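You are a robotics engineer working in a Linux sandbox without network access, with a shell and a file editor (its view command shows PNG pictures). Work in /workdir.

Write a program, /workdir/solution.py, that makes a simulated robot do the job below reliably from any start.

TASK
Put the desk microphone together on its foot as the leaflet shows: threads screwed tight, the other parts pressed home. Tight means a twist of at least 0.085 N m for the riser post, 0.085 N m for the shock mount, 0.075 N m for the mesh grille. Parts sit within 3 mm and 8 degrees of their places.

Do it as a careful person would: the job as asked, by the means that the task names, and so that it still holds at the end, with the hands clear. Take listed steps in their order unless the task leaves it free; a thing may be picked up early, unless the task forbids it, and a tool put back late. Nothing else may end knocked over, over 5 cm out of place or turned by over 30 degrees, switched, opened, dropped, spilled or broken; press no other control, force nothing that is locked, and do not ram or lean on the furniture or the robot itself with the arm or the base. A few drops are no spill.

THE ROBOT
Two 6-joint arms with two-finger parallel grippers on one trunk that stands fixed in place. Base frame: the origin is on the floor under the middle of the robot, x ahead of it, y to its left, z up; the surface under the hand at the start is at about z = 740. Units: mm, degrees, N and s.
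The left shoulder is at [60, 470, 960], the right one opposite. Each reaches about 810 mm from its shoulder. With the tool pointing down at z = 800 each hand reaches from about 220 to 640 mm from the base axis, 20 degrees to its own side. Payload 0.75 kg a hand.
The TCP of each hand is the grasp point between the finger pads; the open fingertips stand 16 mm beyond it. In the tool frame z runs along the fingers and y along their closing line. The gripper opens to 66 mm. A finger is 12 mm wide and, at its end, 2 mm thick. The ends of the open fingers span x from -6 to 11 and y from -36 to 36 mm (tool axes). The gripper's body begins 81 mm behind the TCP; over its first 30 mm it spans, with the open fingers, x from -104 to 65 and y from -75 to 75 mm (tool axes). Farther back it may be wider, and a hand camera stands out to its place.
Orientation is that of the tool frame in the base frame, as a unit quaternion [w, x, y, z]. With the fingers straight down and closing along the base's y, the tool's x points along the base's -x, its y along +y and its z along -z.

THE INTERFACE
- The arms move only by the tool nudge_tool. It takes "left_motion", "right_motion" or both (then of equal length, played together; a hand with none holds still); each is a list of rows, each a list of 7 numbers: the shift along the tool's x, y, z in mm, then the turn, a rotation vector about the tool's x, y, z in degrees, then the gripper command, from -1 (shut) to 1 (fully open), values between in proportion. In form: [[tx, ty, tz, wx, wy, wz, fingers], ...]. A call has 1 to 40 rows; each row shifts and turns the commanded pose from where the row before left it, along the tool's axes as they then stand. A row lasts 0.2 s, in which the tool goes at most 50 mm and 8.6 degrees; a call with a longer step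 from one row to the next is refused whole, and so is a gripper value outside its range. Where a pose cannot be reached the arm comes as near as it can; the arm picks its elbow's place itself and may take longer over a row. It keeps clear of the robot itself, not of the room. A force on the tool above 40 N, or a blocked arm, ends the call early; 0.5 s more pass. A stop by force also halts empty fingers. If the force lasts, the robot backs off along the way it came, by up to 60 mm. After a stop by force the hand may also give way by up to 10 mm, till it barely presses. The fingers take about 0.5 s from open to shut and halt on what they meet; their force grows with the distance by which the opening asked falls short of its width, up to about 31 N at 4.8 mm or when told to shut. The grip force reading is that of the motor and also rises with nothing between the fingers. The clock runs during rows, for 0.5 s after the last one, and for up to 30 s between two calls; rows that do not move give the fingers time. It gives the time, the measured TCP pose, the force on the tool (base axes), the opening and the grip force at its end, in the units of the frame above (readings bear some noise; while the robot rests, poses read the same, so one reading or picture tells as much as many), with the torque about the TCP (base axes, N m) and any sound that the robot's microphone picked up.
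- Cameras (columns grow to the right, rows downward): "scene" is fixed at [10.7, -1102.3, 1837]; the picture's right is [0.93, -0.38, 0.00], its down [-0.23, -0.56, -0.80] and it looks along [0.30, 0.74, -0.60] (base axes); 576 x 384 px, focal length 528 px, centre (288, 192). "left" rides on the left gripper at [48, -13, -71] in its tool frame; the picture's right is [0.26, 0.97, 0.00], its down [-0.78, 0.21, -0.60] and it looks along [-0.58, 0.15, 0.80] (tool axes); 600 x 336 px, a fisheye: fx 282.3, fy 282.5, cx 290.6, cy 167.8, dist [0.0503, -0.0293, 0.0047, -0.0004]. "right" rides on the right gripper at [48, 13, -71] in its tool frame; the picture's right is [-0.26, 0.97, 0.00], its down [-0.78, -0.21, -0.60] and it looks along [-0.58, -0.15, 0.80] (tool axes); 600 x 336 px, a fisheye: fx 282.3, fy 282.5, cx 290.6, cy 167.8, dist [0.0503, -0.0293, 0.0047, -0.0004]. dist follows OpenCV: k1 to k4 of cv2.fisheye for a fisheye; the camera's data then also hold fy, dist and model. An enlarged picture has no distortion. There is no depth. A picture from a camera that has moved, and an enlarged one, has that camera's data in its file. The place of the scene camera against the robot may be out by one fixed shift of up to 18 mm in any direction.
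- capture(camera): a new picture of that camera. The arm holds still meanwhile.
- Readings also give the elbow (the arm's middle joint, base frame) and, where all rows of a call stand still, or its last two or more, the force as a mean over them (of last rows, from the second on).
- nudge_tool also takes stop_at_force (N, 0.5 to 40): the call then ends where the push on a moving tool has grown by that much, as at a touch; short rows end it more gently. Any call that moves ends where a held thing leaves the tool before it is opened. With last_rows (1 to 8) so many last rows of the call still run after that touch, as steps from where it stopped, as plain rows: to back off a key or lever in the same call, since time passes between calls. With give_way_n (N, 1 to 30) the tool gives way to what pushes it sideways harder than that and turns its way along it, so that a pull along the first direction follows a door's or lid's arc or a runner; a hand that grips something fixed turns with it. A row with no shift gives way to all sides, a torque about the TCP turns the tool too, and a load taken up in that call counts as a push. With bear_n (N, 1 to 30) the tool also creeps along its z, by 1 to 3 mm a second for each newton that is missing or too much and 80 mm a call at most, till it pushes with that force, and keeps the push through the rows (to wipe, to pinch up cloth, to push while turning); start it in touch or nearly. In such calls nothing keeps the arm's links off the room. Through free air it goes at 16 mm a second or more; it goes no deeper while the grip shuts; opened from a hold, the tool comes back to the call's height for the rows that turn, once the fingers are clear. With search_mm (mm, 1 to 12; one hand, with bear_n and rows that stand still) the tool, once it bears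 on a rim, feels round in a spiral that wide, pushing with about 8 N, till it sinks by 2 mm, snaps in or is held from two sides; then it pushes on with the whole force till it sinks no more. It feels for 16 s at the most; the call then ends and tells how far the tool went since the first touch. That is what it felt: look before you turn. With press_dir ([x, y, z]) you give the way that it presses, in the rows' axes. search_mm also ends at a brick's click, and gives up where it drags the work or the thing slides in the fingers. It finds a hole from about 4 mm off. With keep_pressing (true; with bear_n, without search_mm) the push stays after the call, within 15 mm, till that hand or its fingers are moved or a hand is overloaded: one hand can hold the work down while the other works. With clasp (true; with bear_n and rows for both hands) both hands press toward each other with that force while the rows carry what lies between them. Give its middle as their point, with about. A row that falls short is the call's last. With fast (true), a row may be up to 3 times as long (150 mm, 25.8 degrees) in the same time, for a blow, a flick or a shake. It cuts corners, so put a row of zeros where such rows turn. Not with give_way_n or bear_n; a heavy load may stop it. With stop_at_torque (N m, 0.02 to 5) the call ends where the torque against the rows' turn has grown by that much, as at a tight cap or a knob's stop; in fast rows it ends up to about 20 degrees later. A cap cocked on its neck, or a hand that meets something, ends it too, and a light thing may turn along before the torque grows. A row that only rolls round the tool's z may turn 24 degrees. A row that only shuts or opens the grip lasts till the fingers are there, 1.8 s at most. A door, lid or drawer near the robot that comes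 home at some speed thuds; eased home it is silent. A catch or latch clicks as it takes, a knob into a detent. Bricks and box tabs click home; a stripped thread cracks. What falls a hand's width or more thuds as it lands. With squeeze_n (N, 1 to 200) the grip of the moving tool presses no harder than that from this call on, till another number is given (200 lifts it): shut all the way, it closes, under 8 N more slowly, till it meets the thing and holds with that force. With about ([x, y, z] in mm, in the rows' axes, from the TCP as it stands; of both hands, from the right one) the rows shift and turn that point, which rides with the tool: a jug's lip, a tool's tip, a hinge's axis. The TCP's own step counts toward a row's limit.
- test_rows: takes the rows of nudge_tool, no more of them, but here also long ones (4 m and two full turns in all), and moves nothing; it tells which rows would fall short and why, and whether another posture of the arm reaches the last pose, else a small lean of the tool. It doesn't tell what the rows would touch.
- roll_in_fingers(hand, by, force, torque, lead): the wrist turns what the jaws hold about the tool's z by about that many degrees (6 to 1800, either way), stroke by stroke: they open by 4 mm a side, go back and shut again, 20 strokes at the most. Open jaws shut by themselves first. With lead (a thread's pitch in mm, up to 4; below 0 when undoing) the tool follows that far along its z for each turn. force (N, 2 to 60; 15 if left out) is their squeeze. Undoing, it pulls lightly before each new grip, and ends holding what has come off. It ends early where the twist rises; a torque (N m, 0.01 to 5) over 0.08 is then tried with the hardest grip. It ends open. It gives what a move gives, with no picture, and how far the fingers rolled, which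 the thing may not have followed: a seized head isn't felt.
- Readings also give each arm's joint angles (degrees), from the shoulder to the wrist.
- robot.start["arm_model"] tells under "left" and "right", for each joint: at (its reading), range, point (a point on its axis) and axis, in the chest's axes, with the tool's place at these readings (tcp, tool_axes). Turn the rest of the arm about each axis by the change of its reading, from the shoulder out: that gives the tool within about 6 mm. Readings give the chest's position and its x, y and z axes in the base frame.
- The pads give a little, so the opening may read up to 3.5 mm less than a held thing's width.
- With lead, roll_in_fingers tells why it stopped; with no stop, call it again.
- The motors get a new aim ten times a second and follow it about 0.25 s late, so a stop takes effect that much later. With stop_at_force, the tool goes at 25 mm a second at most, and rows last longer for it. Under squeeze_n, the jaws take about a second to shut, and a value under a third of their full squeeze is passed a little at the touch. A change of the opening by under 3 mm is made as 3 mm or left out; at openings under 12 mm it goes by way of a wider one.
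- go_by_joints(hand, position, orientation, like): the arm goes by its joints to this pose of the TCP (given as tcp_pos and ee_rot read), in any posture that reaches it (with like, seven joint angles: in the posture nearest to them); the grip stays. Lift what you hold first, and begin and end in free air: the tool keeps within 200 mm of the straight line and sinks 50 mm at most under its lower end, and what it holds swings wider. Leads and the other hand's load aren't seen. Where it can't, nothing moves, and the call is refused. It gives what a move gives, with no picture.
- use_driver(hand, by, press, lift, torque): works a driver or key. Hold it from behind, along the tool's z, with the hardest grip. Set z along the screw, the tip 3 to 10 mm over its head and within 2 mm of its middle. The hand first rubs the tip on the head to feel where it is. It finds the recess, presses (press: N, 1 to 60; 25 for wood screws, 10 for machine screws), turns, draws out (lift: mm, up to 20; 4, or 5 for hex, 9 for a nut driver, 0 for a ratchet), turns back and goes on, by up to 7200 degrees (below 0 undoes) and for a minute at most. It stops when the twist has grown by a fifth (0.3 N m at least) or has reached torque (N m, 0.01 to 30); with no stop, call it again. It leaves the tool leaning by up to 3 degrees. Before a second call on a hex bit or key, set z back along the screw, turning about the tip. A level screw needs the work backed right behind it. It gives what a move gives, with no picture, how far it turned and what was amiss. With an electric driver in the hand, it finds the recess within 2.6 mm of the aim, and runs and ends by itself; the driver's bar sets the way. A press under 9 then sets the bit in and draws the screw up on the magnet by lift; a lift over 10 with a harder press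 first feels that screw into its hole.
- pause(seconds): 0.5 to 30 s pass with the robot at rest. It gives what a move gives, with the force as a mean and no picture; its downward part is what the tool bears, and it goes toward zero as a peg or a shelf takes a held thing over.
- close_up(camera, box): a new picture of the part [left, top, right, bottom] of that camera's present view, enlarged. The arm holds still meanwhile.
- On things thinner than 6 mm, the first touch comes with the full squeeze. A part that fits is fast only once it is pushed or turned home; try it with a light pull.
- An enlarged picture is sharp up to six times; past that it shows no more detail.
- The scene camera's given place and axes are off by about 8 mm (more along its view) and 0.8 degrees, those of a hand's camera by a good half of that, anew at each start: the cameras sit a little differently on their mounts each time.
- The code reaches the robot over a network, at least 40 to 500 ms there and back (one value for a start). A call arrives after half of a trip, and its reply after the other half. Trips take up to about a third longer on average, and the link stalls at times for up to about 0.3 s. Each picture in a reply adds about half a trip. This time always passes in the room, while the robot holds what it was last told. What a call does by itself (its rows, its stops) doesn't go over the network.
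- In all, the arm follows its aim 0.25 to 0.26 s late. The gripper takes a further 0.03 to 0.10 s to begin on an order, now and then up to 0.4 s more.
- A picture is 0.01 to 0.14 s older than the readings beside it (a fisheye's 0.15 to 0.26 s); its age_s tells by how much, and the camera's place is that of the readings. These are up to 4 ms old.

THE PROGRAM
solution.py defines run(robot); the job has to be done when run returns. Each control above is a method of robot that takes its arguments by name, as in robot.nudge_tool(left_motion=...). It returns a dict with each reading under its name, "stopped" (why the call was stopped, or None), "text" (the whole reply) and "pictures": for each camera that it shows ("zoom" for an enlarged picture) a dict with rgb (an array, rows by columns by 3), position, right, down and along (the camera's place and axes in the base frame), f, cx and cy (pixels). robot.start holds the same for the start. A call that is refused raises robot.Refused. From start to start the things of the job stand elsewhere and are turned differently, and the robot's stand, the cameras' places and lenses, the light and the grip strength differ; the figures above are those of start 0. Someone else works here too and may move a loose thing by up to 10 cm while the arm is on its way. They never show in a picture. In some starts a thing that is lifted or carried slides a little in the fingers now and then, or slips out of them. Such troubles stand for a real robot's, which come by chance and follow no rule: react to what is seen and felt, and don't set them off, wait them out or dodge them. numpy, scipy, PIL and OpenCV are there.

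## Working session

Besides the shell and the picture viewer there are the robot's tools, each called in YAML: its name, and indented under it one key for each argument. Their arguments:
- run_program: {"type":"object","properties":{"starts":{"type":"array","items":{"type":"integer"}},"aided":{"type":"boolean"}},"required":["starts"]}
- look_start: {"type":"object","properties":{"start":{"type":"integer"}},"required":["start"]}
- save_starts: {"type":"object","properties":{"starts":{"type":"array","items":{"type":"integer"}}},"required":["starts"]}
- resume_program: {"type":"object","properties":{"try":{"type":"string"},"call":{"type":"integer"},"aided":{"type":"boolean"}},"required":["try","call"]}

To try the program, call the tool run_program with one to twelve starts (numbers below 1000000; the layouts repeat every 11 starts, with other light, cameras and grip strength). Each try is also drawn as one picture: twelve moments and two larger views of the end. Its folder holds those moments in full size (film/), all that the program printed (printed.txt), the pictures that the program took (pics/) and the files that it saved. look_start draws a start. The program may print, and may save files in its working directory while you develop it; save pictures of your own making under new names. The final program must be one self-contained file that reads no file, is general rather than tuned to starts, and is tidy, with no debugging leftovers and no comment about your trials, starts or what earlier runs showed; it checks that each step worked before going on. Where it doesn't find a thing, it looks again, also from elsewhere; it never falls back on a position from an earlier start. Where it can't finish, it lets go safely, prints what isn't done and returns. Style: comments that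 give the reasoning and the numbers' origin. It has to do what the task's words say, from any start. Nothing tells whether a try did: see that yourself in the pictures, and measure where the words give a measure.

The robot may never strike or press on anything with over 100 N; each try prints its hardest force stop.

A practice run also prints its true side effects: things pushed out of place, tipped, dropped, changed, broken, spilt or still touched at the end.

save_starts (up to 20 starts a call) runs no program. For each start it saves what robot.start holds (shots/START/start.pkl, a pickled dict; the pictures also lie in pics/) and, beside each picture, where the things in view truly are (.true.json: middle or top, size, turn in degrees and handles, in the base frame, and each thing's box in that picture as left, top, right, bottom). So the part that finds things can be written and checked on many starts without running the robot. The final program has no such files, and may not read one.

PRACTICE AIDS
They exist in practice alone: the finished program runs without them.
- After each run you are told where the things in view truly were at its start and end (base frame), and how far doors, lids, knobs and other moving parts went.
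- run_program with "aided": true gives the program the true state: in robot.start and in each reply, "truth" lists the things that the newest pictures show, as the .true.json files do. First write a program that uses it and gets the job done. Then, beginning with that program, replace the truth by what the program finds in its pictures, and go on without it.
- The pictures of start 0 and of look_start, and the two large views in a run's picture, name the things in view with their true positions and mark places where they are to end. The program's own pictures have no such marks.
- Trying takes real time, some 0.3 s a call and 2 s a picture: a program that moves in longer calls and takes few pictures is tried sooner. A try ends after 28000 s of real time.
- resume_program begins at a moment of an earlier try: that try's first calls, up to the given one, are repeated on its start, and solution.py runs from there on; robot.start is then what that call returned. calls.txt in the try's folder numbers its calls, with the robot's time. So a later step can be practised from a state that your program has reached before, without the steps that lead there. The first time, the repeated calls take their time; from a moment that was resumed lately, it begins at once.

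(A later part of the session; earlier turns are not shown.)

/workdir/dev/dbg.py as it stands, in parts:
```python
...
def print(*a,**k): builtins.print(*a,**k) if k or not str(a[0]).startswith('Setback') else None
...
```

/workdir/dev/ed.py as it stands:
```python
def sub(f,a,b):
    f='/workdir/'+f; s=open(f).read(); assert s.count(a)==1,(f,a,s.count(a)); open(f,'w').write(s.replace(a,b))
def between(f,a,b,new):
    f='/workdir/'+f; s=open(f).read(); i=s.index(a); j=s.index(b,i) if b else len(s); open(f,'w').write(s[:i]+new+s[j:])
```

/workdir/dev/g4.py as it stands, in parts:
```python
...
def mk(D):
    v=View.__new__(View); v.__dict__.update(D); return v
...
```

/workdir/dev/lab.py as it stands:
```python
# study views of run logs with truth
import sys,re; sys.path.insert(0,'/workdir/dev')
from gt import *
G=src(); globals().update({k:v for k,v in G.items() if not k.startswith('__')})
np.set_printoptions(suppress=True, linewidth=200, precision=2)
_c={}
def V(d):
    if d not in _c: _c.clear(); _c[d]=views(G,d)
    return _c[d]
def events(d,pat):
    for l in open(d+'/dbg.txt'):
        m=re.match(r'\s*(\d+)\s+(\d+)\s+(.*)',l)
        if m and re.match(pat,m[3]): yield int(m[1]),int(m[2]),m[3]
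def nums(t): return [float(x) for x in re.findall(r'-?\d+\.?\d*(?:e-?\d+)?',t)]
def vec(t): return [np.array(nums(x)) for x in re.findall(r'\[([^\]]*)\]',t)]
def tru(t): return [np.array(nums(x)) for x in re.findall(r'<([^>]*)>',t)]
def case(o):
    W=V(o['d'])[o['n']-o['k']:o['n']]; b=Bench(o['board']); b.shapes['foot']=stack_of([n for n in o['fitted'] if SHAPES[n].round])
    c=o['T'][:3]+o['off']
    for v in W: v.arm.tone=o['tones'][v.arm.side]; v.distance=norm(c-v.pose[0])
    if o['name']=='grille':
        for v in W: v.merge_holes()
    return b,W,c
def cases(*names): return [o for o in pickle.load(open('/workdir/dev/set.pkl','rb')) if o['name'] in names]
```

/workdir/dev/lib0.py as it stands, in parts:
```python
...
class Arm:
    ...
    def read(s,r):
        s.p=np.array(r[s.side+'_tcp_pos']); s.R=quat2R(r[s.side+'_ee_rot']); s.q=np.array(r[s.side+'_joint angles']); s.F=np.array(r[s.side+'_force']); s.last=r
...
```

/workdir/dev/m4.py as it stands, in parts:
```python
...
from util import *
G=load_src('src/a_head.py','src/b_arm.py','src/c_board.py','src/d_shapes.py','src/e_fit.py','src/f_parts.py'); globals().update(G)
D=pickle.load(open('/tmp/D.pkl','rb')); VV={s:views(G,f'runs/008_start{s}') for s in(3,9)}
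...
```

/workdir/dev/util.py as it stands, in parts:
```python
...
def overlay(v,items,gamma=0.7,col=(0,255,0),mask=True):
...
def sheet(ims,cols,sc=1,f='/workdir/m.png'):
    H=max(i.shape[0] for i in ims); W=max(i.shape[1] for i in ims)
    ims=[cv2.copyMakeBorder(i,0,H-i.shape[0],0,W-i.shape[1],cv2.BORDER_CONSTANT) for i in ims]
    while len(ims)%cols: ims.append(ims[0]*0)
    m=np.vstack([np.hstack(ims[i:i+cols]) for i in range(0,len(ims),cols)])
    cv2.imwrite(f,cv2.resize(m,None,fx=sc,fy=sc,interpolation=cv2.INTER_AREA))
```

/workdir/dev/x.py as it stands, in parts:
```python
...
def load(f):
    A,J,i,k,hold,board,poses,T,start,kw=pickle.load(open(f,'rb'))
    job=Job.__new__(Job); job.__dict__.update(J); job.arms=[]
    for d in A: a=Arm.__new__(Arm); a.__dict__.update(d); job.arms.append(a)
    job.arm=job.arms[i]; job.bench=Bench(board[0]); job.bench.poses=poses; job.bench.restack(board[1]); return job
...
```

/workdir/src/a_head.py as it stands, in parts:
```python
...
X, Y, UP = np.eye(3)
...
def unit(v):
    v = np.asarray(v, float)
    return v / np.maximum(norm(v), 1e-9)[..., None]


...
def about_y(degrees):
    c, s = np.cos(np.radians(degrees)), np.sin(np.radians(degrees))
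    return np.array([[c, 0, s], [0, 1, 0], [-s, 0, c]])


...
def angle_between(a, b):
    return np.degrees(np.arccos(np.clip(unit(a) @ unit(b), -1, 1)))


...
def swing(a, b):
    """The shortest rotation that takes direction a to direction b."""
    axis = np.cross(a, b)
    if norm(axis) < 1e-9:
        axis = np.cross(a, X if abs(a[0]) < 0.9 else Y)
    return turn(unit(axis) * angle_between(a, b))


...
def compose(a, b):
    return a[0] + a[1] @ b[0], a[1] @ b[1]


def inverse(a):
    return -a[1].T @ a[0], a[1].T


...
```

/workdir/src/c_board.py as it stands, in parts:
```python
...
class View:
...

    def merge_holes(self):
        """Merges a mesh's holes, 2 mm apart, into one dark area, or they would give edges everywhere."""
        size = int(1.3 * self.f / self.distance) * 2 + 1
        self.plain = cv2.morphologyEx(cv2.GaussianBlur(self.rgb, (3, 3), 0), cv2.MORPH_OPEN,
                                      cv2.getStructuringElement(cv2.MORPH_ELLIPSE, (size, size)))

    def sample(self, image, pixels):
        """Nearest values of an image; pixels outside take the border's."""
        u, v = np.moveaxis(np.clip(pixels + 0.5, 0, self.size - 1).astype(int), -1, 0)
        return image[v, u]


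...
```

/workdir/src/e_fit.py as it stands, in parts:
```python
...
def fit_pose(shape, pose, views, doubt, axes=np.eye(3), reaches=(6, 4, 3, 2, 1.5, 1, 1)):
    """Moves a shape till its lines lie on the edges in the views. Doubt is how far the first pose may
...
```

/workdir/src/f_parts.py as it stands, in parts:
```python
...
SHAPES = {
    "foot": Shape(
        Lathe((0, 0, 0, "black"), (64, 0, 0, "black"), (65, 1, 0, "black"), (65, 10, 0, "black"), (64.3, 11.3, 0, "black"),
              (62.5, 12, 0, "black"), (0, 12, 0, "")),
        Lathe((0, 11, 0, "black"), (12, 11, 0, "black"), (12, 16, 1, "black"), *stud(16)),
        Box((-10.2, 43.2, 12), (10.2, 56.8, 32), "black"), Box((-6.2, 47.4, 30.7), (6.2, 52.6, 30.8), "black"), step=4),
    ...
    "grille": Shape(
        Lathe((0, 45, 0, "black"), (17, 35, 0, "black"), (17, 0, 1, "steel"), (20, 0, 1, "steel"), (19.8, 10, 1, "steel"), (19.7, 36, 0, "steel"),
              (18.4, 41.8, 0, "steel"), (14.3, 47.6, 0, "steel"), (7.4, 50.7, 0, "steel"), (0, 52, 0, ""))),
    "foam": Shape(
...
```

```bash
cd /workdir && cat dev/g4.py dev/gt.py dev/ed.py dev/util.py; ls /tmp/*.pkl; ls runs | tail -30; df -h /workdir | tail -1
```

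```text
exec(open('/workdir/dev/lab.py').read())
C=pickle.load(open('/tmp/grille.pkl','rb'))
def mk(D):
    v=View.__new__(View); v.__dict__.update(D); return v
def merge(v,k,blur,op=cv2.MORPH_OPEN):
    size=int(k*v.f/v.distance)*2+1; v.blur=(None,None)
    v.plain=cv2.morphologyEx(cv2.GaussianBlur(v.rgb,(blur,blur),0),op,cv2.getStructuringElement(cv2.MORPH_ELLIPSE,(size,size)))
def shape(dr=0,s0=1,s10=1,dz=0):
    return Shape(Lathe((0,45,0,"black"),(17,35,0,"black"),(17,0,1,"steel"),(20,0,s0,"steel"),(19.8+dr,10,s10,"steel"),(19.7+dr,36+dz,0,"steel"),(18.4+dr,41.8+dz,0,"steel"),(14.3+dr*.7,47.6+dz+dr*.7,0,"steel"),(7.4,50.7+dz+dr,0,"steel"),(0,52+dz+dr,0,"")))
def test(tag,sh,k=1.3,blur=3,op=cv2.MORPH_OPEN):
    o={0:[],1:[]}; bad=[]
    for d,P,Ds in C:
        v=mk(Ds[0]); merge(v,k,blur,op)
        o[int(P[1][2,2]>0.9)].append(fit_pose(sh,P,[v],(4,4,1.5,1,1,3))[1])
        bad.append(fit_pose(sh,shifted(P,v.pose[1][:,0]*18),[v],(4,4,1.5,1,1,3))[1])
    print(tag,'lying %.2f %.2f'%(np.mean(o[0]),np.min(o[0])),'standing %.2f %.2f'%(np.mean(o[1]),np.min(o[1])),'bad %.2f %.2f'%(np.mean(bad),np.max(bad)),flush=True)
if __name__=='__main__':
    S=shape(); test('base',S)
    for dr in (-0.4,-0.8,0.4): test('dr%.1f'%dr,shape(dr))
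    test('s0',shape(s0=0)); test('s10',shape(s10=0)); test('s0 s10',shape(s0=0,s10=0))
    for k in (0.9,1.8): test('k%.1f'%k,S,k)
    test('blur1',S,blur=1); test('close',S,op=cv2.MORPH_CLOSE); test('none',S,k=0)
import sys; sys.path.insert(0,'/workdir/dev')
from util import *
np.set_printoptions(suppress=True,precision=2,linewidth=200)
def src(): 
    g=load_src(*[f[len('/workdir/'):] for f in sorted(glob.glob('/workdir/src/*.py'))]); g['say']=lambda *a:None; return g
TN={'foot':'stand foot','riser':'riser post','mount':'shock mount','body':'microphone body','capsule':'microphone capsule','grille':'mesh grille','foam':'foam windscreen','filter':'pop filter'}
def truths(d):
    L=pickle.load(open(d+'/log.pkl','rb')); T={}
    for n,kw,r in L:
        for t in r.get('truth') or []: T.setdefault(t['name'],[]).append(t)
    return T
if __name__=='__main__':
    G=src(); globals().update({k:v for k,v in G.items() if not k.startswith('__')}); out={}
    for s in range(11,22):
        d=f'runs/013_start{s}'; V=views(G,d); T=truths(d); board=pickle.load(open(d+'/cal.pkl','rb'))[0]
        off=np.r_[board[0][:2]-T['beige project board'][0]['centre'][:2],0]; out[s]={}; line=''
        for n in TN:
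            a,t=T[TN[n]][0],T[TN[n]][-1]; moved=norm(np.subtract(a['centre'],t['centre']))>5; sh=SHAPES[n]; c=np.array(a['centre'])+off
            W=sorted([v for v in V if v.free(v.project(c)) and (c-v.pose[0])@v.pose[1][:,2]>50],key=lambda v:norm(v.pose[0]-c))[:5]
            t=a
            if n=='foot': Rs=[about_z(t['yaw']+180)]
            elif n=='filter': Rs=[about_z(t['yaw'])@turn([90,0,0])]
            elif t['tilt']<20: Rs=[np.eye(3)]
            else: Rs=[about_z(t['yaw']+k)@turn([t['tilt'],0,0]) for k in (0,90,180,270)]
            P,sup=max((fit_pose(sh,(c-R@sh.middle,R),W) for R in Rs),key=lambda r:r[1])
            out[s][n]=P,sup,moved; line+=f" {n}:{sup:.2f}{'M' if moved else ''}({norm(P[0]+P[1]@sh.middle-c):.0f},{len(W)})"
        print(s,line,flush=True)
    pickle.dump(out,open('/workdir/dev/gt.pkl','wb'))
def sub(f,a,b):
    f='/workdir/'+f; s=open(f).read(); assert s.count(a)==1,(f,a,s.count(a)); open(f,'w').write(s.replace(a,b))
def between(f,a,b,new):
    f='/workdir/'+f; s=open(f).read(); i=s.index(a); j=s.index(b,i) if b else len(s); open(f,'w').write(s[:i]+new+s[j:])
import numpy as np, json, glob, pickle, cv2
from PIL import Image
def loadpic(f):
    j=json.load(open(f[:-4]+'.json')); p={k:(np.array(v,float) if isinstance(v,list) else v) for k,v in j.items()}
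    p['rgb']=np.array(Image.open(f).convert('RGB')); return p
def run(n): return glob.glob('/workdir/runs/%03d_*'%n)[0]
def log(n): return pickle.load(open(run(n)+'/log.pkl','rb'))
def load_src(*names):
    import builtins
    g={}; exec(''.join(open('/workdir/'+n).read() for n in names),g); return g
class Fake:
    def __init__(s,d):
        s.L=pickle.load(open(d+'/log.pkl','rb')); s.start=s.L[0][2]
def aim_track(G,d,side):
    """(call index, name, aim joints, read joints, reply, rows)"""
    r=Fake(d); a=G['Arm'](r,side); aim=None; out=[]
    from scipy.spatial.transform import Rotation as Rot
    for i,(n,kw,rep) in enumerate(r.L):
        if n=='go_by_joints' and kw['hand']==side:
            w,x,y,z=kw['orientation']; aim=(np.array(kw['position']),Rot.from_quat([x,y,z,w]).as_matrix()); rows=0
        elif n=='nudge_tool' and side+'_motion' in kw and aim is not None:
            rows=len(kw[side+'_motion'])
            for row in kw[side+'_motion']: aim=(aim[0]+aim[1]@row[:3],aim[1]@G['turn'](row[3:6]))
        else: continue
        a.take(rep); out.append((i,n,a.nearest(aim,a.q),a.q,rep,rows))
    return out
def views(G,d):
    """View objects of a run, with the dev notes"""
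    V=pickle.load(open(d+'/views.pkl','rb')); fs=sorted(glob.glob(d+'/pics/*zoom.png'),key=lambda f:int(f.split('/')[-1].split('_')[0])); out=[]
    class A: pass
    for v in V:
        if v['n'] is None: continue
        a=None
        if v['side']: a=A(); a.side=v['side']; a.mount=v['cal'][2]; a.reading=v['reading']; a.width=v['opening']
        w=G['View'](loadpic(fs[v['n']]),v['pose'],a); w.note=v; w.file=fs[v['n']]
        out.append(w)
    return out
def rectify(v,o,ax,ay,xr,yr,s=4,step=10):
    x,y=np.meshgrid(np.arange(xr[0],xr[1],1/s),np.arange(yr[0],yr[1],1/s))
    px=v.project(o+x[...,None]*ax+y[...,None]*ay).astype(np.float32)
    im=cv2.remap(np.ascontiguousarray(v.rgb[...,::-1]),px,None,cv2.INTER_LINEAR)
    im=(255*(im/255.)**0.6).astype(np.uint8); g=im.copy()
    for a in range(-(-xr[0]//step)*step,xr[1],step):
        u=int((a-xr[0])*s); cv2.line(g,(u,0),(u,g.shape[0]),(0,0,255) if a==0 else (255,200,0),1)
    for a in range(-(-yr[0]//step)*step,yr[1],step):
        u=int((a-yr[0])*s); cv2.line(g,(0,u),(g.shape[1],u),(0,0,255) if a==0 else (255,200,0),1)
    im=cv2.addWeighted(im,0.65,g,0.35,0)
    for a in range(-(-xr[0]//(2*step))*2*step,xr[1],2*step): cv2.putText(im,str(a),(int((a-xr[0])*s),10),0,0.4,(0,0,0))
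    for a in range(-(-yr[0]//(2*step))*2*step,yr[1],2*step): cv2.putText(im,str(a),(0,int((a-yr[0])*s)),0,0.4,(0,0,0))
    return im

def overlay(v,items,gamma=0.7,col=(0,255,0),mask=True):
    im=(255*(v.rgb[...,::-1]/255.)**gamma).astype(np.uint8).copy()
    if mask:
        c,_=cv2.findContours(v.hidden,cv2.RETR_LIST,cv2.CHAIN_APPROX_SIMPLE); cv2.drawContours(im,c,-1,(255,0,255),1)
    for shape,pose in items:
        pts,_=shape.outline((v.pose[0]-pose[0])@pose[1])
        for u in v.project(pts@pose[1].T+pose[0]):
            if abs(u).max()<5000: cv2.circle(im,(int(u[0]*8),int(u[1]*8)),10,col,-1,cv2.LINE_AA,3)
    return im
def sheet(ims,cols,sc=1,f='/workdir/m.png'):
    H=max(i.shape[0] for i in ims); W=max(i.shape[1] for i in ims)
    ims=[cv2.copyMakeBorder(i,0,H-i.shape[0],0,W-i.shape[1],cv2.BORDER_CONSTANT) for i in ims]
    while len(ims)%cols: ims.append(ims[0]*0)
    m=np.vstack([np.hstack(ims[i:i+cols]) for i in range(0,len(ims),cols)])
    cv2.imwrite(f,cv2.resize(m,None,fx=sc,fy=sc,interpolation=cv2.INTER_AREA))
/tmp/D.pkl
/tmp/col.pkl
/tmp/gh.pkl
/tmp/grille.pkl
024_start14
024_start15
024_start16
024_start17
024_start18
024_start19
024_start20
024_start21
025_start22
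025_start23
025_start24
025_start25
025_start26
025_start27
025_start28
025_start29
025_start30
025_start31
025_start32
026_start33
026_start34
026_start35
026_start36
026_start37
026_start38
026_start39
026_start40
026_start41
026_start42
026_start43
/dev/vda        252G  5.5G   76G   7% /
```

```bash
cd /workdir && cp -r src dev/src_026 && cat > /tmp/p1.py <<'EOF'
exec(open('/workdir/dev/ed.py').read())
between('src/c_board.py','    def merge_holes(self):','    def sample(','''    def merge_holes(self):
        """A mesh's holes, 2 mm apart, would give edges everywhere. So the holes are spread over it in red and
        blue, and the wire in green: that paints it an even green, and leaves all else as it is."""
        size = int(1.3 * self.f / self.distance) * 2 + 1
        disc = cv2.getStructuringElement(cv2.MORPH_ELLIPSE, (size, size))
        self.plain = cv2.morphologyEx(self.rgb, cv2.MORPH_OPEN, disc)
        self.plain[..., 1] = cv2.morphologyEx(self.rgb[..., 1], cv2.MORPH_CLOSE, disc)

''')
sub('src/f_parts.py','''(19.8, 10, 1, "steel"), (19.7, 36, 0, "steel"),
              (18.4, 41.8, 0, "steel"), (14.3, 47.6, 0, "steel"), (7.4, 50.7, 0, "steel"), (0, 52, 0, ""))),''','''(19.4, 10, 1, "steel"), (19.3, 36, 0, "steel"),
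              (18, 41.8, 0, "steel"), (14, 47.3, 0, "steel"), (7.4, 50.3, 0, "steel"), (0, 51.6, 0, ""))),''')
EOF
python3 /tmp/p1.py
cat > dev/g8.py <<'EOF'
exec(open('/workdir/dev/g4.py').read().split("if __name__")[0])
H=pickle.load(open('/tmp/gh.pkl','rb'))
shape=SHAPES['grille']; point=25*UP
def lih(view,tool,middle,axis):
    R=swing(UP,axis); 
    def fit(x,z,swung):
        axes=about_y(swung)@R
        guess=compose(tool,(middle+[x,0,z]-axes@point,axes))
        pose,support=fit_pose(shape,guess,[view],(3,0.7,3,1.5,7,1.5),tool[1],(4,3,2,1.5,1,1))
        return support+0.03*(x==z==swung==0),compose(inverse(tool),pose)
    fits=[fit(*s) for s in [(0,0,0),(5,0,0),(-5,0,0),(0,6,0),(0,-6,0),(0,0,12),(0,0,-12)]]
    if max(s for s,_ in fits)<0.45: fits+=[fit(*s) for s in itertools.product((-7,0,7),(-7,3,12),(-26,-12,0,12,26))]
    return max(fits,key=lambda i:i[0]),fits[0][0]
if __name__=='__main__':
  ims=[]
  for i,(d,n,tool,vs,D) in enumerate(H):
    v=mk(D); v.blur=(None,None); v.merge_holes()
    (s,h),s0=lih(v,tool,vs[2],unit(vs[3]))
    a=angle_between(h[1][:,2],vs[3]); a0=angle_between(vs[1],vs[3])
    print(i,d[-10:],n,'%.2f %.2f'%(s,s0),'swing %.0f old %.0f'%(a,a0),h[0]+h[1]@point-vs[2],vs[0]-vs[2],flush=True)
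EOF
python3 dev/g8.py
```

```text
0 25_start22 106 0.50 0.50 swing 2 old 1 [0.49 0.16 0.24] [0.19 0.09 1.  ]
1 25_start22 110 0.59 0.59 swing 1 old 1 [ 0.94 -0.2  -0.54] [ 1.   -0.22 -0.53]
2 25_start22 119 0.61 0.60 swing 2 old 2 [ 1.25  0.16 -2.62] [-0.62 -0.05  0.02]
3 25_start22 123 0.67 0.65 swing 2 old 2 [ 1.63  0.2  -3.35] [-0.28 -0.06 -0.83]
4 25_start23 42 0.60 0.60 swing 4 old 3 [ 0.04  0.44 -0.5 ] [-0.09  0.4  -0.11]
5 25_start23 128 0.59 0.53 swing 4 old 3 [ 0.64  0.19 -3.39] [ 0.17  0.05 -2.43]
6 25_start23 132 0.67 0.67 swing 1 old 4 [ 0.7   0.2  -0.72] [1.54 0.33 5.04]
7 25_start24 137 0.60 0.60 swing 2 old 3 [-0.5  -0.49  0.5 ] [-0.69 -0.33  0.12]
8 25_start24 141 0.60 0.60 swing 1 old 1 [ 1.81 -0.16 -0.16] [ 1.72 -0.29 -0.06]
9 25_start24 173 0.63 0.63 swing 2 old 1 [ 0.07 -0.18 -2.26] [-1.59 -0.54 -0.05]
10 25_start24 177 0.67 0.67 swing 1 old 0 [ 0.67  0.11 -0.17] [-0.09 -0.14  0.2 ]
11 25_start25 34 0.55 0.55 swing 2 old 2 [ 0.34 -0.29  0.87] [ 0.25 -0.03  0.17]
12 25_start26 103 0.64 0.64 swing 4 old 3 [-0.02  0.53  1.02] [0.   0.43 1.34]
13 25_start26 107 0.56 0.56 swing 2 old 11 [-0.22  0.45 -0.1 ] [-5.65  0.04  3.52]
14 25_start26 111 0.62 0.62 swing 3 old 1 [ 3.42  0.24 -3.38] [ 2.51  0.3  -2.51]
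15 25_start26 112 0.66 0.66 swing 3 old 1 [ 1.23  0.19 -1.6 ] [ 0.31  0.17 -0.61]
16 25_start26 116 0.71 0.66 swing 0 old 2 [ 1.35  0.33 -3.5 ] [ 0.14  0.21 -2.05]
17 25_start27 107 0.61 0.61 swing 1 old 1 [-0.64  0.32  0.29] [-0.67  0.22  0.6 ]
18 25_start27 111 0.66 0.57 swing 1 old 0 [0.04 0.03 4.27] [-0.11 -0.05  4.73]
19 25_start27 115 0.62 0.62 swing 1 old 2 [-0.86  0.62  0.34] [-1.48  0.28  0.75]
20 25_start27 119 0.72 0.64 swing 1 old 3 [ 1.2   0.36 -4.67] [ 0.15  0.16 -3.37]
21 25_start28 95 0.62 0.60 swing 3 old 6 [-0.47  0.13  5.73] [ 2.41  0.16 -2.83]
22 25_start28 96 0.58 0.52 swing 10 old 3 [-2.12  0.34  1.41] [-1.65  0.51  1.29]
23 25_start28 97 0.60 0.55 swing 3 old 4 [-1.43 -0.2   6.35] [-0.6  -0.38  2.18]
24 25_start28 103 0.66 0.58 swing 1 old 2 [-0.45  0.12  5.7 ] [-0.44  0.03  5.74]
25 25_start28 112 0.69 0.69 swing 1 old 3 [ 0.18  0.46 -0.03] [-0.94  0.49  0.53]
26 25_start28 116 0.70 0.70 swing 6 old 8 [-0.27  0.18 -0.35] [-1.04  0.24 -0.44]
27 25_start30 104 0.47 0.47 swing 1 old 29 [-0.02 -0.06 -0.85] [ 6.46 -0.34 -7.68]
28 25_start32 121 0.63 0.62 swing 1 old 0 [-1.11 -0.49 -2.11] [-1.34 -0.59 -0.55]
29 25_start32 125 0.72 0.60 swing 3 old 25 [-0.21 -0.02 -2.78] [-0.47  0.19 -5.3 ]
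30 25_start32 128 0.72 0.15 swing 4 old 3 [ 5.43 -0.09  3.66] [5.54 0.32 2.29]
31 25_start32 131 0.80 0.80 swing 0 old 1 [-0.89 -0.62  1.99] [-0.91 -0.14  2.59]
32 25_start32 132 0.74 0.74 swing 2 old 1 [-0.54 -0.7   1.28] [ 0.01 -0.28  1.43]
33 25_start32 133 0.74 0.74 swing 1 old 1 [-0.14 -0.55 -0.15] [-0.1  -0.47  0.47]
34 25_start32 134 0.81 0.81 swing 0 old 1 [ 0.25 -0.3  -0.62] [-0.05 -0.31  0.22]
35 25_start32 135 0.78 0.68 swing 1 old 9 [-1.27  0.56 -2.88] [-0.56  0.52 -0.35]
36 26_start33 106 0.67 0.53 swing 11 old 11 [0.23 0.06 1.71] [-0.27  0.12  2.6 ]
37 26_start33 110 0.60 0.56 swing 4 old 26 [ 0.59 -0.03 -3.26] [-0.05 -0.16 -5.39]
38 26_start33 113 0.71 0.09 swing 14 old 1 [ 6.59 -0.27  4.65] [7.64 0.08 9.69]
39 26_start33 114 0.63 0.59 swing 11 old 13 [-0.15 -0.18 -1.61] [-1.35  0.06  0.22]
40 26_start33 115 0.73 0.73 swing 0 old 11 [ 0.37 -0.01 -1.57] [ 1.23 -0.13  0.81]
41 26_start33 118 0.61 0.13 swing 10 old 1 [-5.75  0.13 -7.49] [-6.   -0.4  -7.92]
42 26_start33 119 0.55 0.42 swing 10 old 1 [ 0.57  0.09 -0.57] [ 2.11 -0.2  -1.87]
43 26_start33 120 0.65 0.65 swing 1 old 2 [ 0.6  -0.06 -0.98] [ 0.66  0.1  -3.09]
44 26_start33 123 0.41 0.16 swing 27 old 14 [7.05 0.18 9.97] [ 0.69 -0.17  9.44]
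45 26_start34 42 0.62 0.58 swing 2 old 3 [-1.57 -0.02  6.53] [-1.6  -0.13  6.64]
46 26_start35 114 0.60 0.60 swing 2 old 1 [ 1.85 -0.71  0.75] [ 1.81 -0.63  1.07]
47 26_start35 118 0.66 0.64 swing 2 old 11 [ 0.2  -0.39 -2.81] [ 1.38 -0.38 10.42]
48 26_start35 121 0.51 0.44 swing 1 old 3 [-0.62  0.39  7.91] [ 0.46 -0.06 -5.31]
49 26_start35 122 0.50 0.37 swing 10 old 2 [-0.41 -0.3  -0.74] [-1.36  0.01 -5.82]
50 26_start36 34 0.60 0.57 swing 5 old 4 [-0.27  0.03 -0.57] [-0.15 -0.03 -0.27]
51 26_start36 110 0.64 0.64 swing 0 old 2 [0.21 0.24 0.1 ] [-0.76 -0.06  0.53]
52 26_start36 114 0.69 0.69 swing 0 old 2 [ 0.58  0.14 -0.39] [-0.3  -0.08 -0.07]
53 26_start36 115 0.70 0.70 swing 3 old 1 [ 2.01  0.19 -4.03] [ 0.86  0.03 -2.62]
54 26_start37 114 0.52 0.52 swing 2 old 1 [0.96 0.03 0.91] [0.94 0.08 0.51]
55 26_start37 118 0.49 0.49 swing 3 old 2 [ 1.96  0.09 -1.81] [ 1.36  0.19 -1.35]
56 26_start37 122 0.66 0.66 swing 2 old 1 [ 1.18  0.19 -1.1 ] [ 0.67  0.23 -0.17]
57 26_start38 103 0.60 0.60 swing 0 old 1 [-0.83 -0.62 -0.25] [-0.91 -0.77  0.12]
58 26_start38 107 0.60 0.52 swing 1 old 2 [-0.37 -0.77  4.93] [-0.5  -0.55  5.06]
59 26_start38 111 0.59 0.59 swing 3 old 10 [ 0.2  -0.14 -0.61] [ 4.91  0.14 -5.81]
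60 26_start38 114 0.52 0.42 swing 14 old 13 [-0.71  0.24 -0.16] [-8.12 -0.58  6.06]
61 26_start38 115 0.60 0.60 swing 2 old 1 [ 0.82 -0.31 -2.34] [ 0.7  -0.16 -1.97]
62 26_start38 116 0.60 0.60 swing 0 old 0 [ 1.2  -0.23 -1.27] [ 0.29 -0.13 -0.33]
63 26_start38 119 0.42 0.14 swing 20 old 13 [ 8.45 -0.2   3.4 ] [7.42 0.26 2.54]
64 26_start39 108 0.65 0.65 swing 6 old 5 [-0.09  0.53  0.08] [-0.25  0.64  0.61]
65 26_start39 112 0.63 0.63 swing 3 old 1 [ 0.47  0.46 -0.13] [-0.37  0.41 -0.22]
66 26_start39 116 0.73 0.73 swing 2 old 1 [ 1.21  0.47 -0.66] [-0.01  0.14 -0.28]
67 26_start39 117 0.76 0.70 swing 3 old 7 [ 1.73  0.26 -3.16] [2.82 0.2  4.13]
68 26_start40 111 0.55 0.44 swing 2 old 3 [ 0.19 -0.1  -0.91] [-0.76 -0.97 11.59]
69 26_start40 115 0.48 0.48 swing 1 old 26 [-0.4   0.11  0.59] [-7.18 -0.17  1.98]
70 26_start40 118 0.55 0.22 swing 0 old 15 [ 5.39 -0.17  1.77] [ 8.17 -0.05 -4.91]
71 26_start40 119 0.71 0.71 swing 3 old 2 [ 1.12 -0.02 -1.42] [ 0.75 -0.35 -0.33]
72 26_start40 120 0.75 0.75 swing 3 old 12 [ 0.05 -0.6   0.  ] [ 1.73  0.01 -0.3 ]
73 26_start40 123 0.78 0.78 swing 0 old 10 [-0.07  0.36  0.41] [1.07 0.11 1.92]
74 26_start41 115 0.51 0.51 swing 4 old 2 [-0.12 -0.27 -1.15] [-1.83 -0.22  0.47]
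75 26_start41 119 0.55 0.55 swing 4 old 2 [ 0.23 -0.18 -0.49] [-0.71 -0.15  0.09]
76 26_start41 123 0.65 0.65 swing 1 old 1 [ 1.12 -0.35 -0.64] [ 0.24 -0.11  0.11]
77 26_start42 101 0.59 0.59 swing 4 old 3 [0.22 0.23 0.77] [0.24 0.24 0.95]
78 26_start42 105 0.49 0.49 swing 3 old 25 [ 0.72  0.17 -0.63] [-8.   -0.2   3.23]
79 26_start42 108 0.48 0.13 swing 13 old 13 [-0.08 -0.15 13.26] [-0.44 -0.09 12.99]
80 26_start42 124 0.60 0.60 swing 4 old 3 [-0.78 -0.39  0.82] [-0.7  -0.41  1.33]
81 26_start42 128 0.48 0.48 swing 1 old 1 [ 0.92  0.18 -0.67] [ 0.61  0.03 -0.42]
82 26_start42 132 0.66 0.65 swing 2 old 3 [ 1.28  0.28 -2.72] [ 1.51  0.18 -2.5 ]
83 26_start43 104 0.56 0.56 swing 3 old 5 [-2.29 -0.05  0.63] [-2.45  0.    7.8 ]
84 26_start43 105 0.59 0.59 swing 0 old 1 [ 0.26  0.06 -0.57] [ 0.24 -0.22 -0.09]
85 26_start43 106 0.54 0.54 swing 2 old 1 [-0.27  0.31 -0.54] [-0.3   0.4  -0.07]
86 26_start43 117 0.63 0.63 swing 0 old 1 [-0.4   0.05  0.41] [-0.35  0.06  0.32]
87 26_start43 121 0.54 0.54 swing 2 old 2 [-1.7   0.16  0.66] [-1.82  0.24  1.1 ]
88 26_start43 125 0.53 0.53 swing 4 old 14 [-0.28  0.39 -0.84] [ 6.21  0.26 -7.28]
89 26_start43 128 0.57 0.41 swing 1 old 12 [-4.99  0.49  3.65] [-6.1   0.48  3.96]
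90 26_start43 129 0.65 0.35 swing 16 old 16 [ 1.2   0.39 -0.54] [1.04 0.45 0.02]
```

```bash
cd /workdir && cat > dev/g9.py <<'EOF'
exec(open('/workdir/dev/g8.py').read().split("if __name__")[0])
ims=[]
for i in (2,5,21,22,23,36,44,48,60,63,79,83):
    d,n,tool,vs,D=H[i]; v=mk(D); v.blur=(None,None); v.merge_holes()
    (s,h),s0=lih(v,tool,vs[2],unit(vs[3]))
    print(i,round(s,2),h[0]+h[1]@point,h[1][:,2])
    im=overlay(v,[(shape,compose(tool,h))],col=(0,0,255)); cv2.putText(im,str(i),(10,40),0,1.2,(0,0,255),2)
    ims.append(cv2.resize(im,(400,400),interpolation=cv2.INTER_AREA))
sheet(ims,4)
EOF
python3 dev/g9.py
```

```text
Traceback (most recent call last):
  File "/workdir/dev/g9.py", line 1, in <module>
    exec(open('/workdir/dev/g8.py').read().split("if __name__")[0])
    ~~~~^^^^^^^^^^^^^^^^^^^^^^^^^^^^^^^^^^^^^^^^^^^^^^^^^^^^^^^^^^^
  File "<string>", line 1
    exec(open('/workdir/dev/g4.py').read().split("
                                                 ^
SyntaxError: unterminated string literal (detected at line 1)
```

View /workdir/m.png

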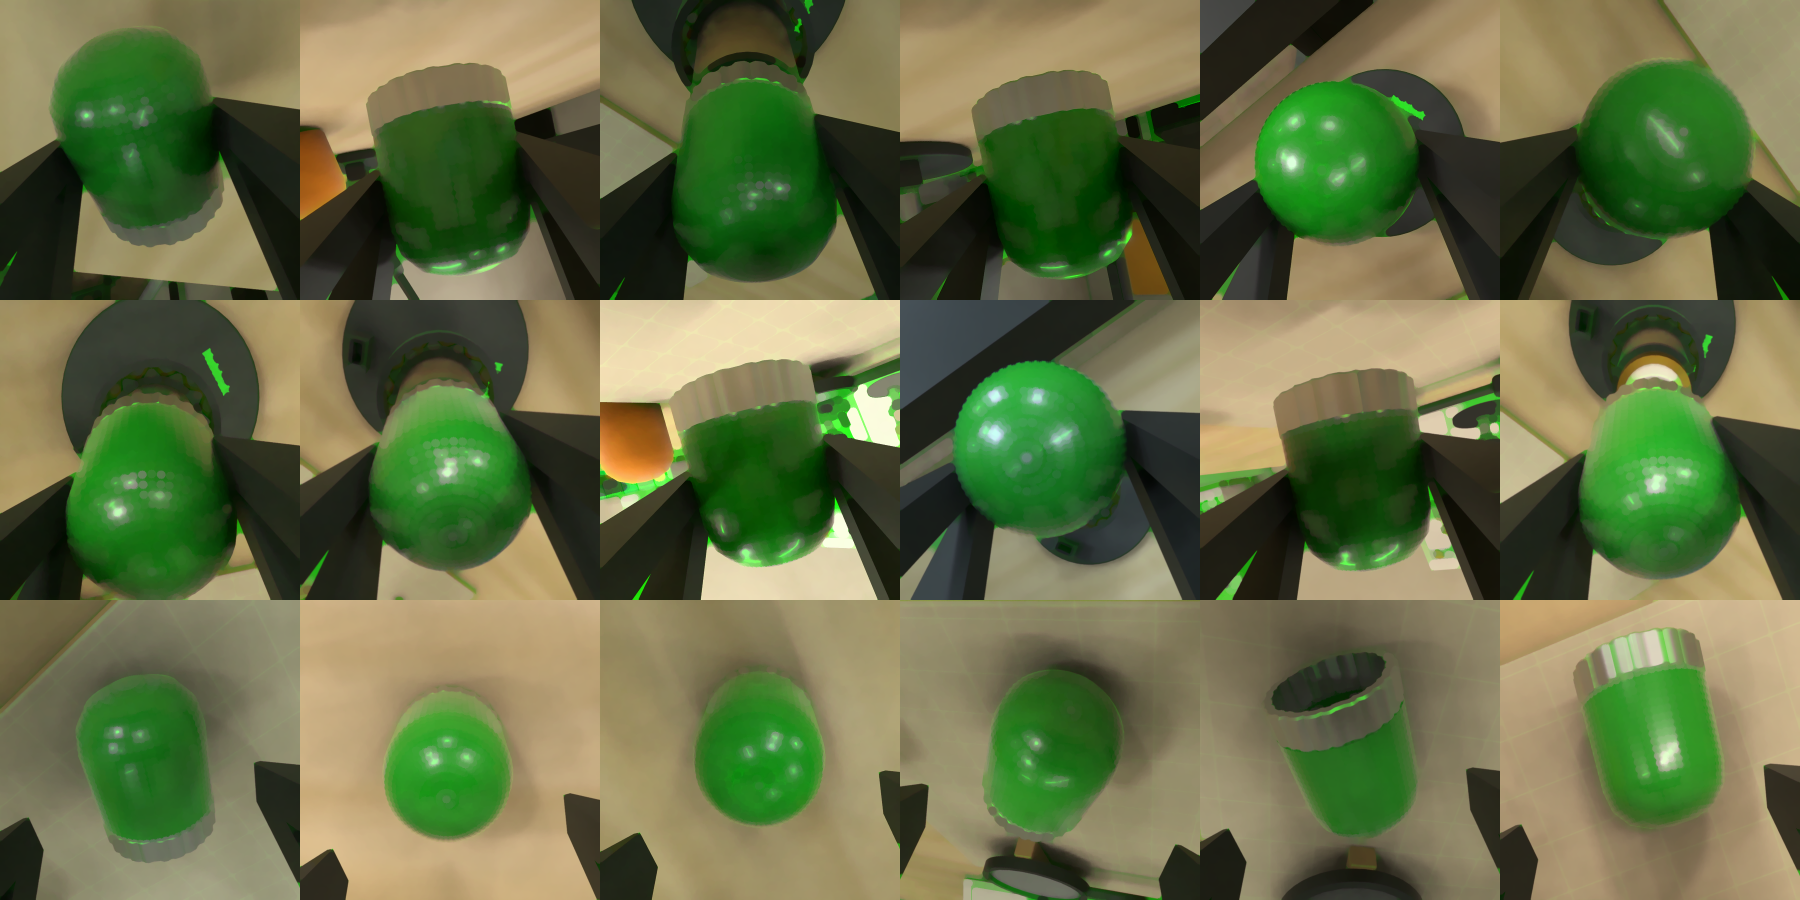

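```bash
cd /workdir && sed -i '1s/.*/exec(open("\/workdir\/dev\/g8.py").read().rsplit("if __name__",1)[0])/' dev/g9.py && python3 dev/g9.py
```

```text
2 0.61 [4.04 0.16 0.94] [ 0.03  0.01 -1.  ]
5 0.59 [2.23 0.19 0.4 ] [ 0.08 -0.   -1.  ]
21 0.62 [1.66 0.13 8.03] [-0.9  -0.02 -0.43]
22 0.58 [2.42 0.5  0.88] [-0.85  0.01 -0.52]
23 0.6 [1.46 0.47 7.11] [-0.88 -0.01 -0.47]
36 0.67 [5.45 0.06 9.55] [ 0.6  0.  -0.8]
44 0.41 [13.25 -0.47  4.43] [ 0.81 -0.01 -0.59]
48 0.51 [ 4.27  0.01 22.42] [ 0.21  0.02 -0.98]
60 0.52 [ 7.37  0.38 -1.91] [ 0.4   0.   -0.92]
63 0.42 [ 9.4  -0.93  5.41] [ 0.7   0.01 -0.71]
79 0.48 [-4.87 -0.35 17.66] [ 0.62  0.01 -0.78]
83 0.56 [ 0.97 -0.05  4.48] [-0.82  0.02 -0.57]
```

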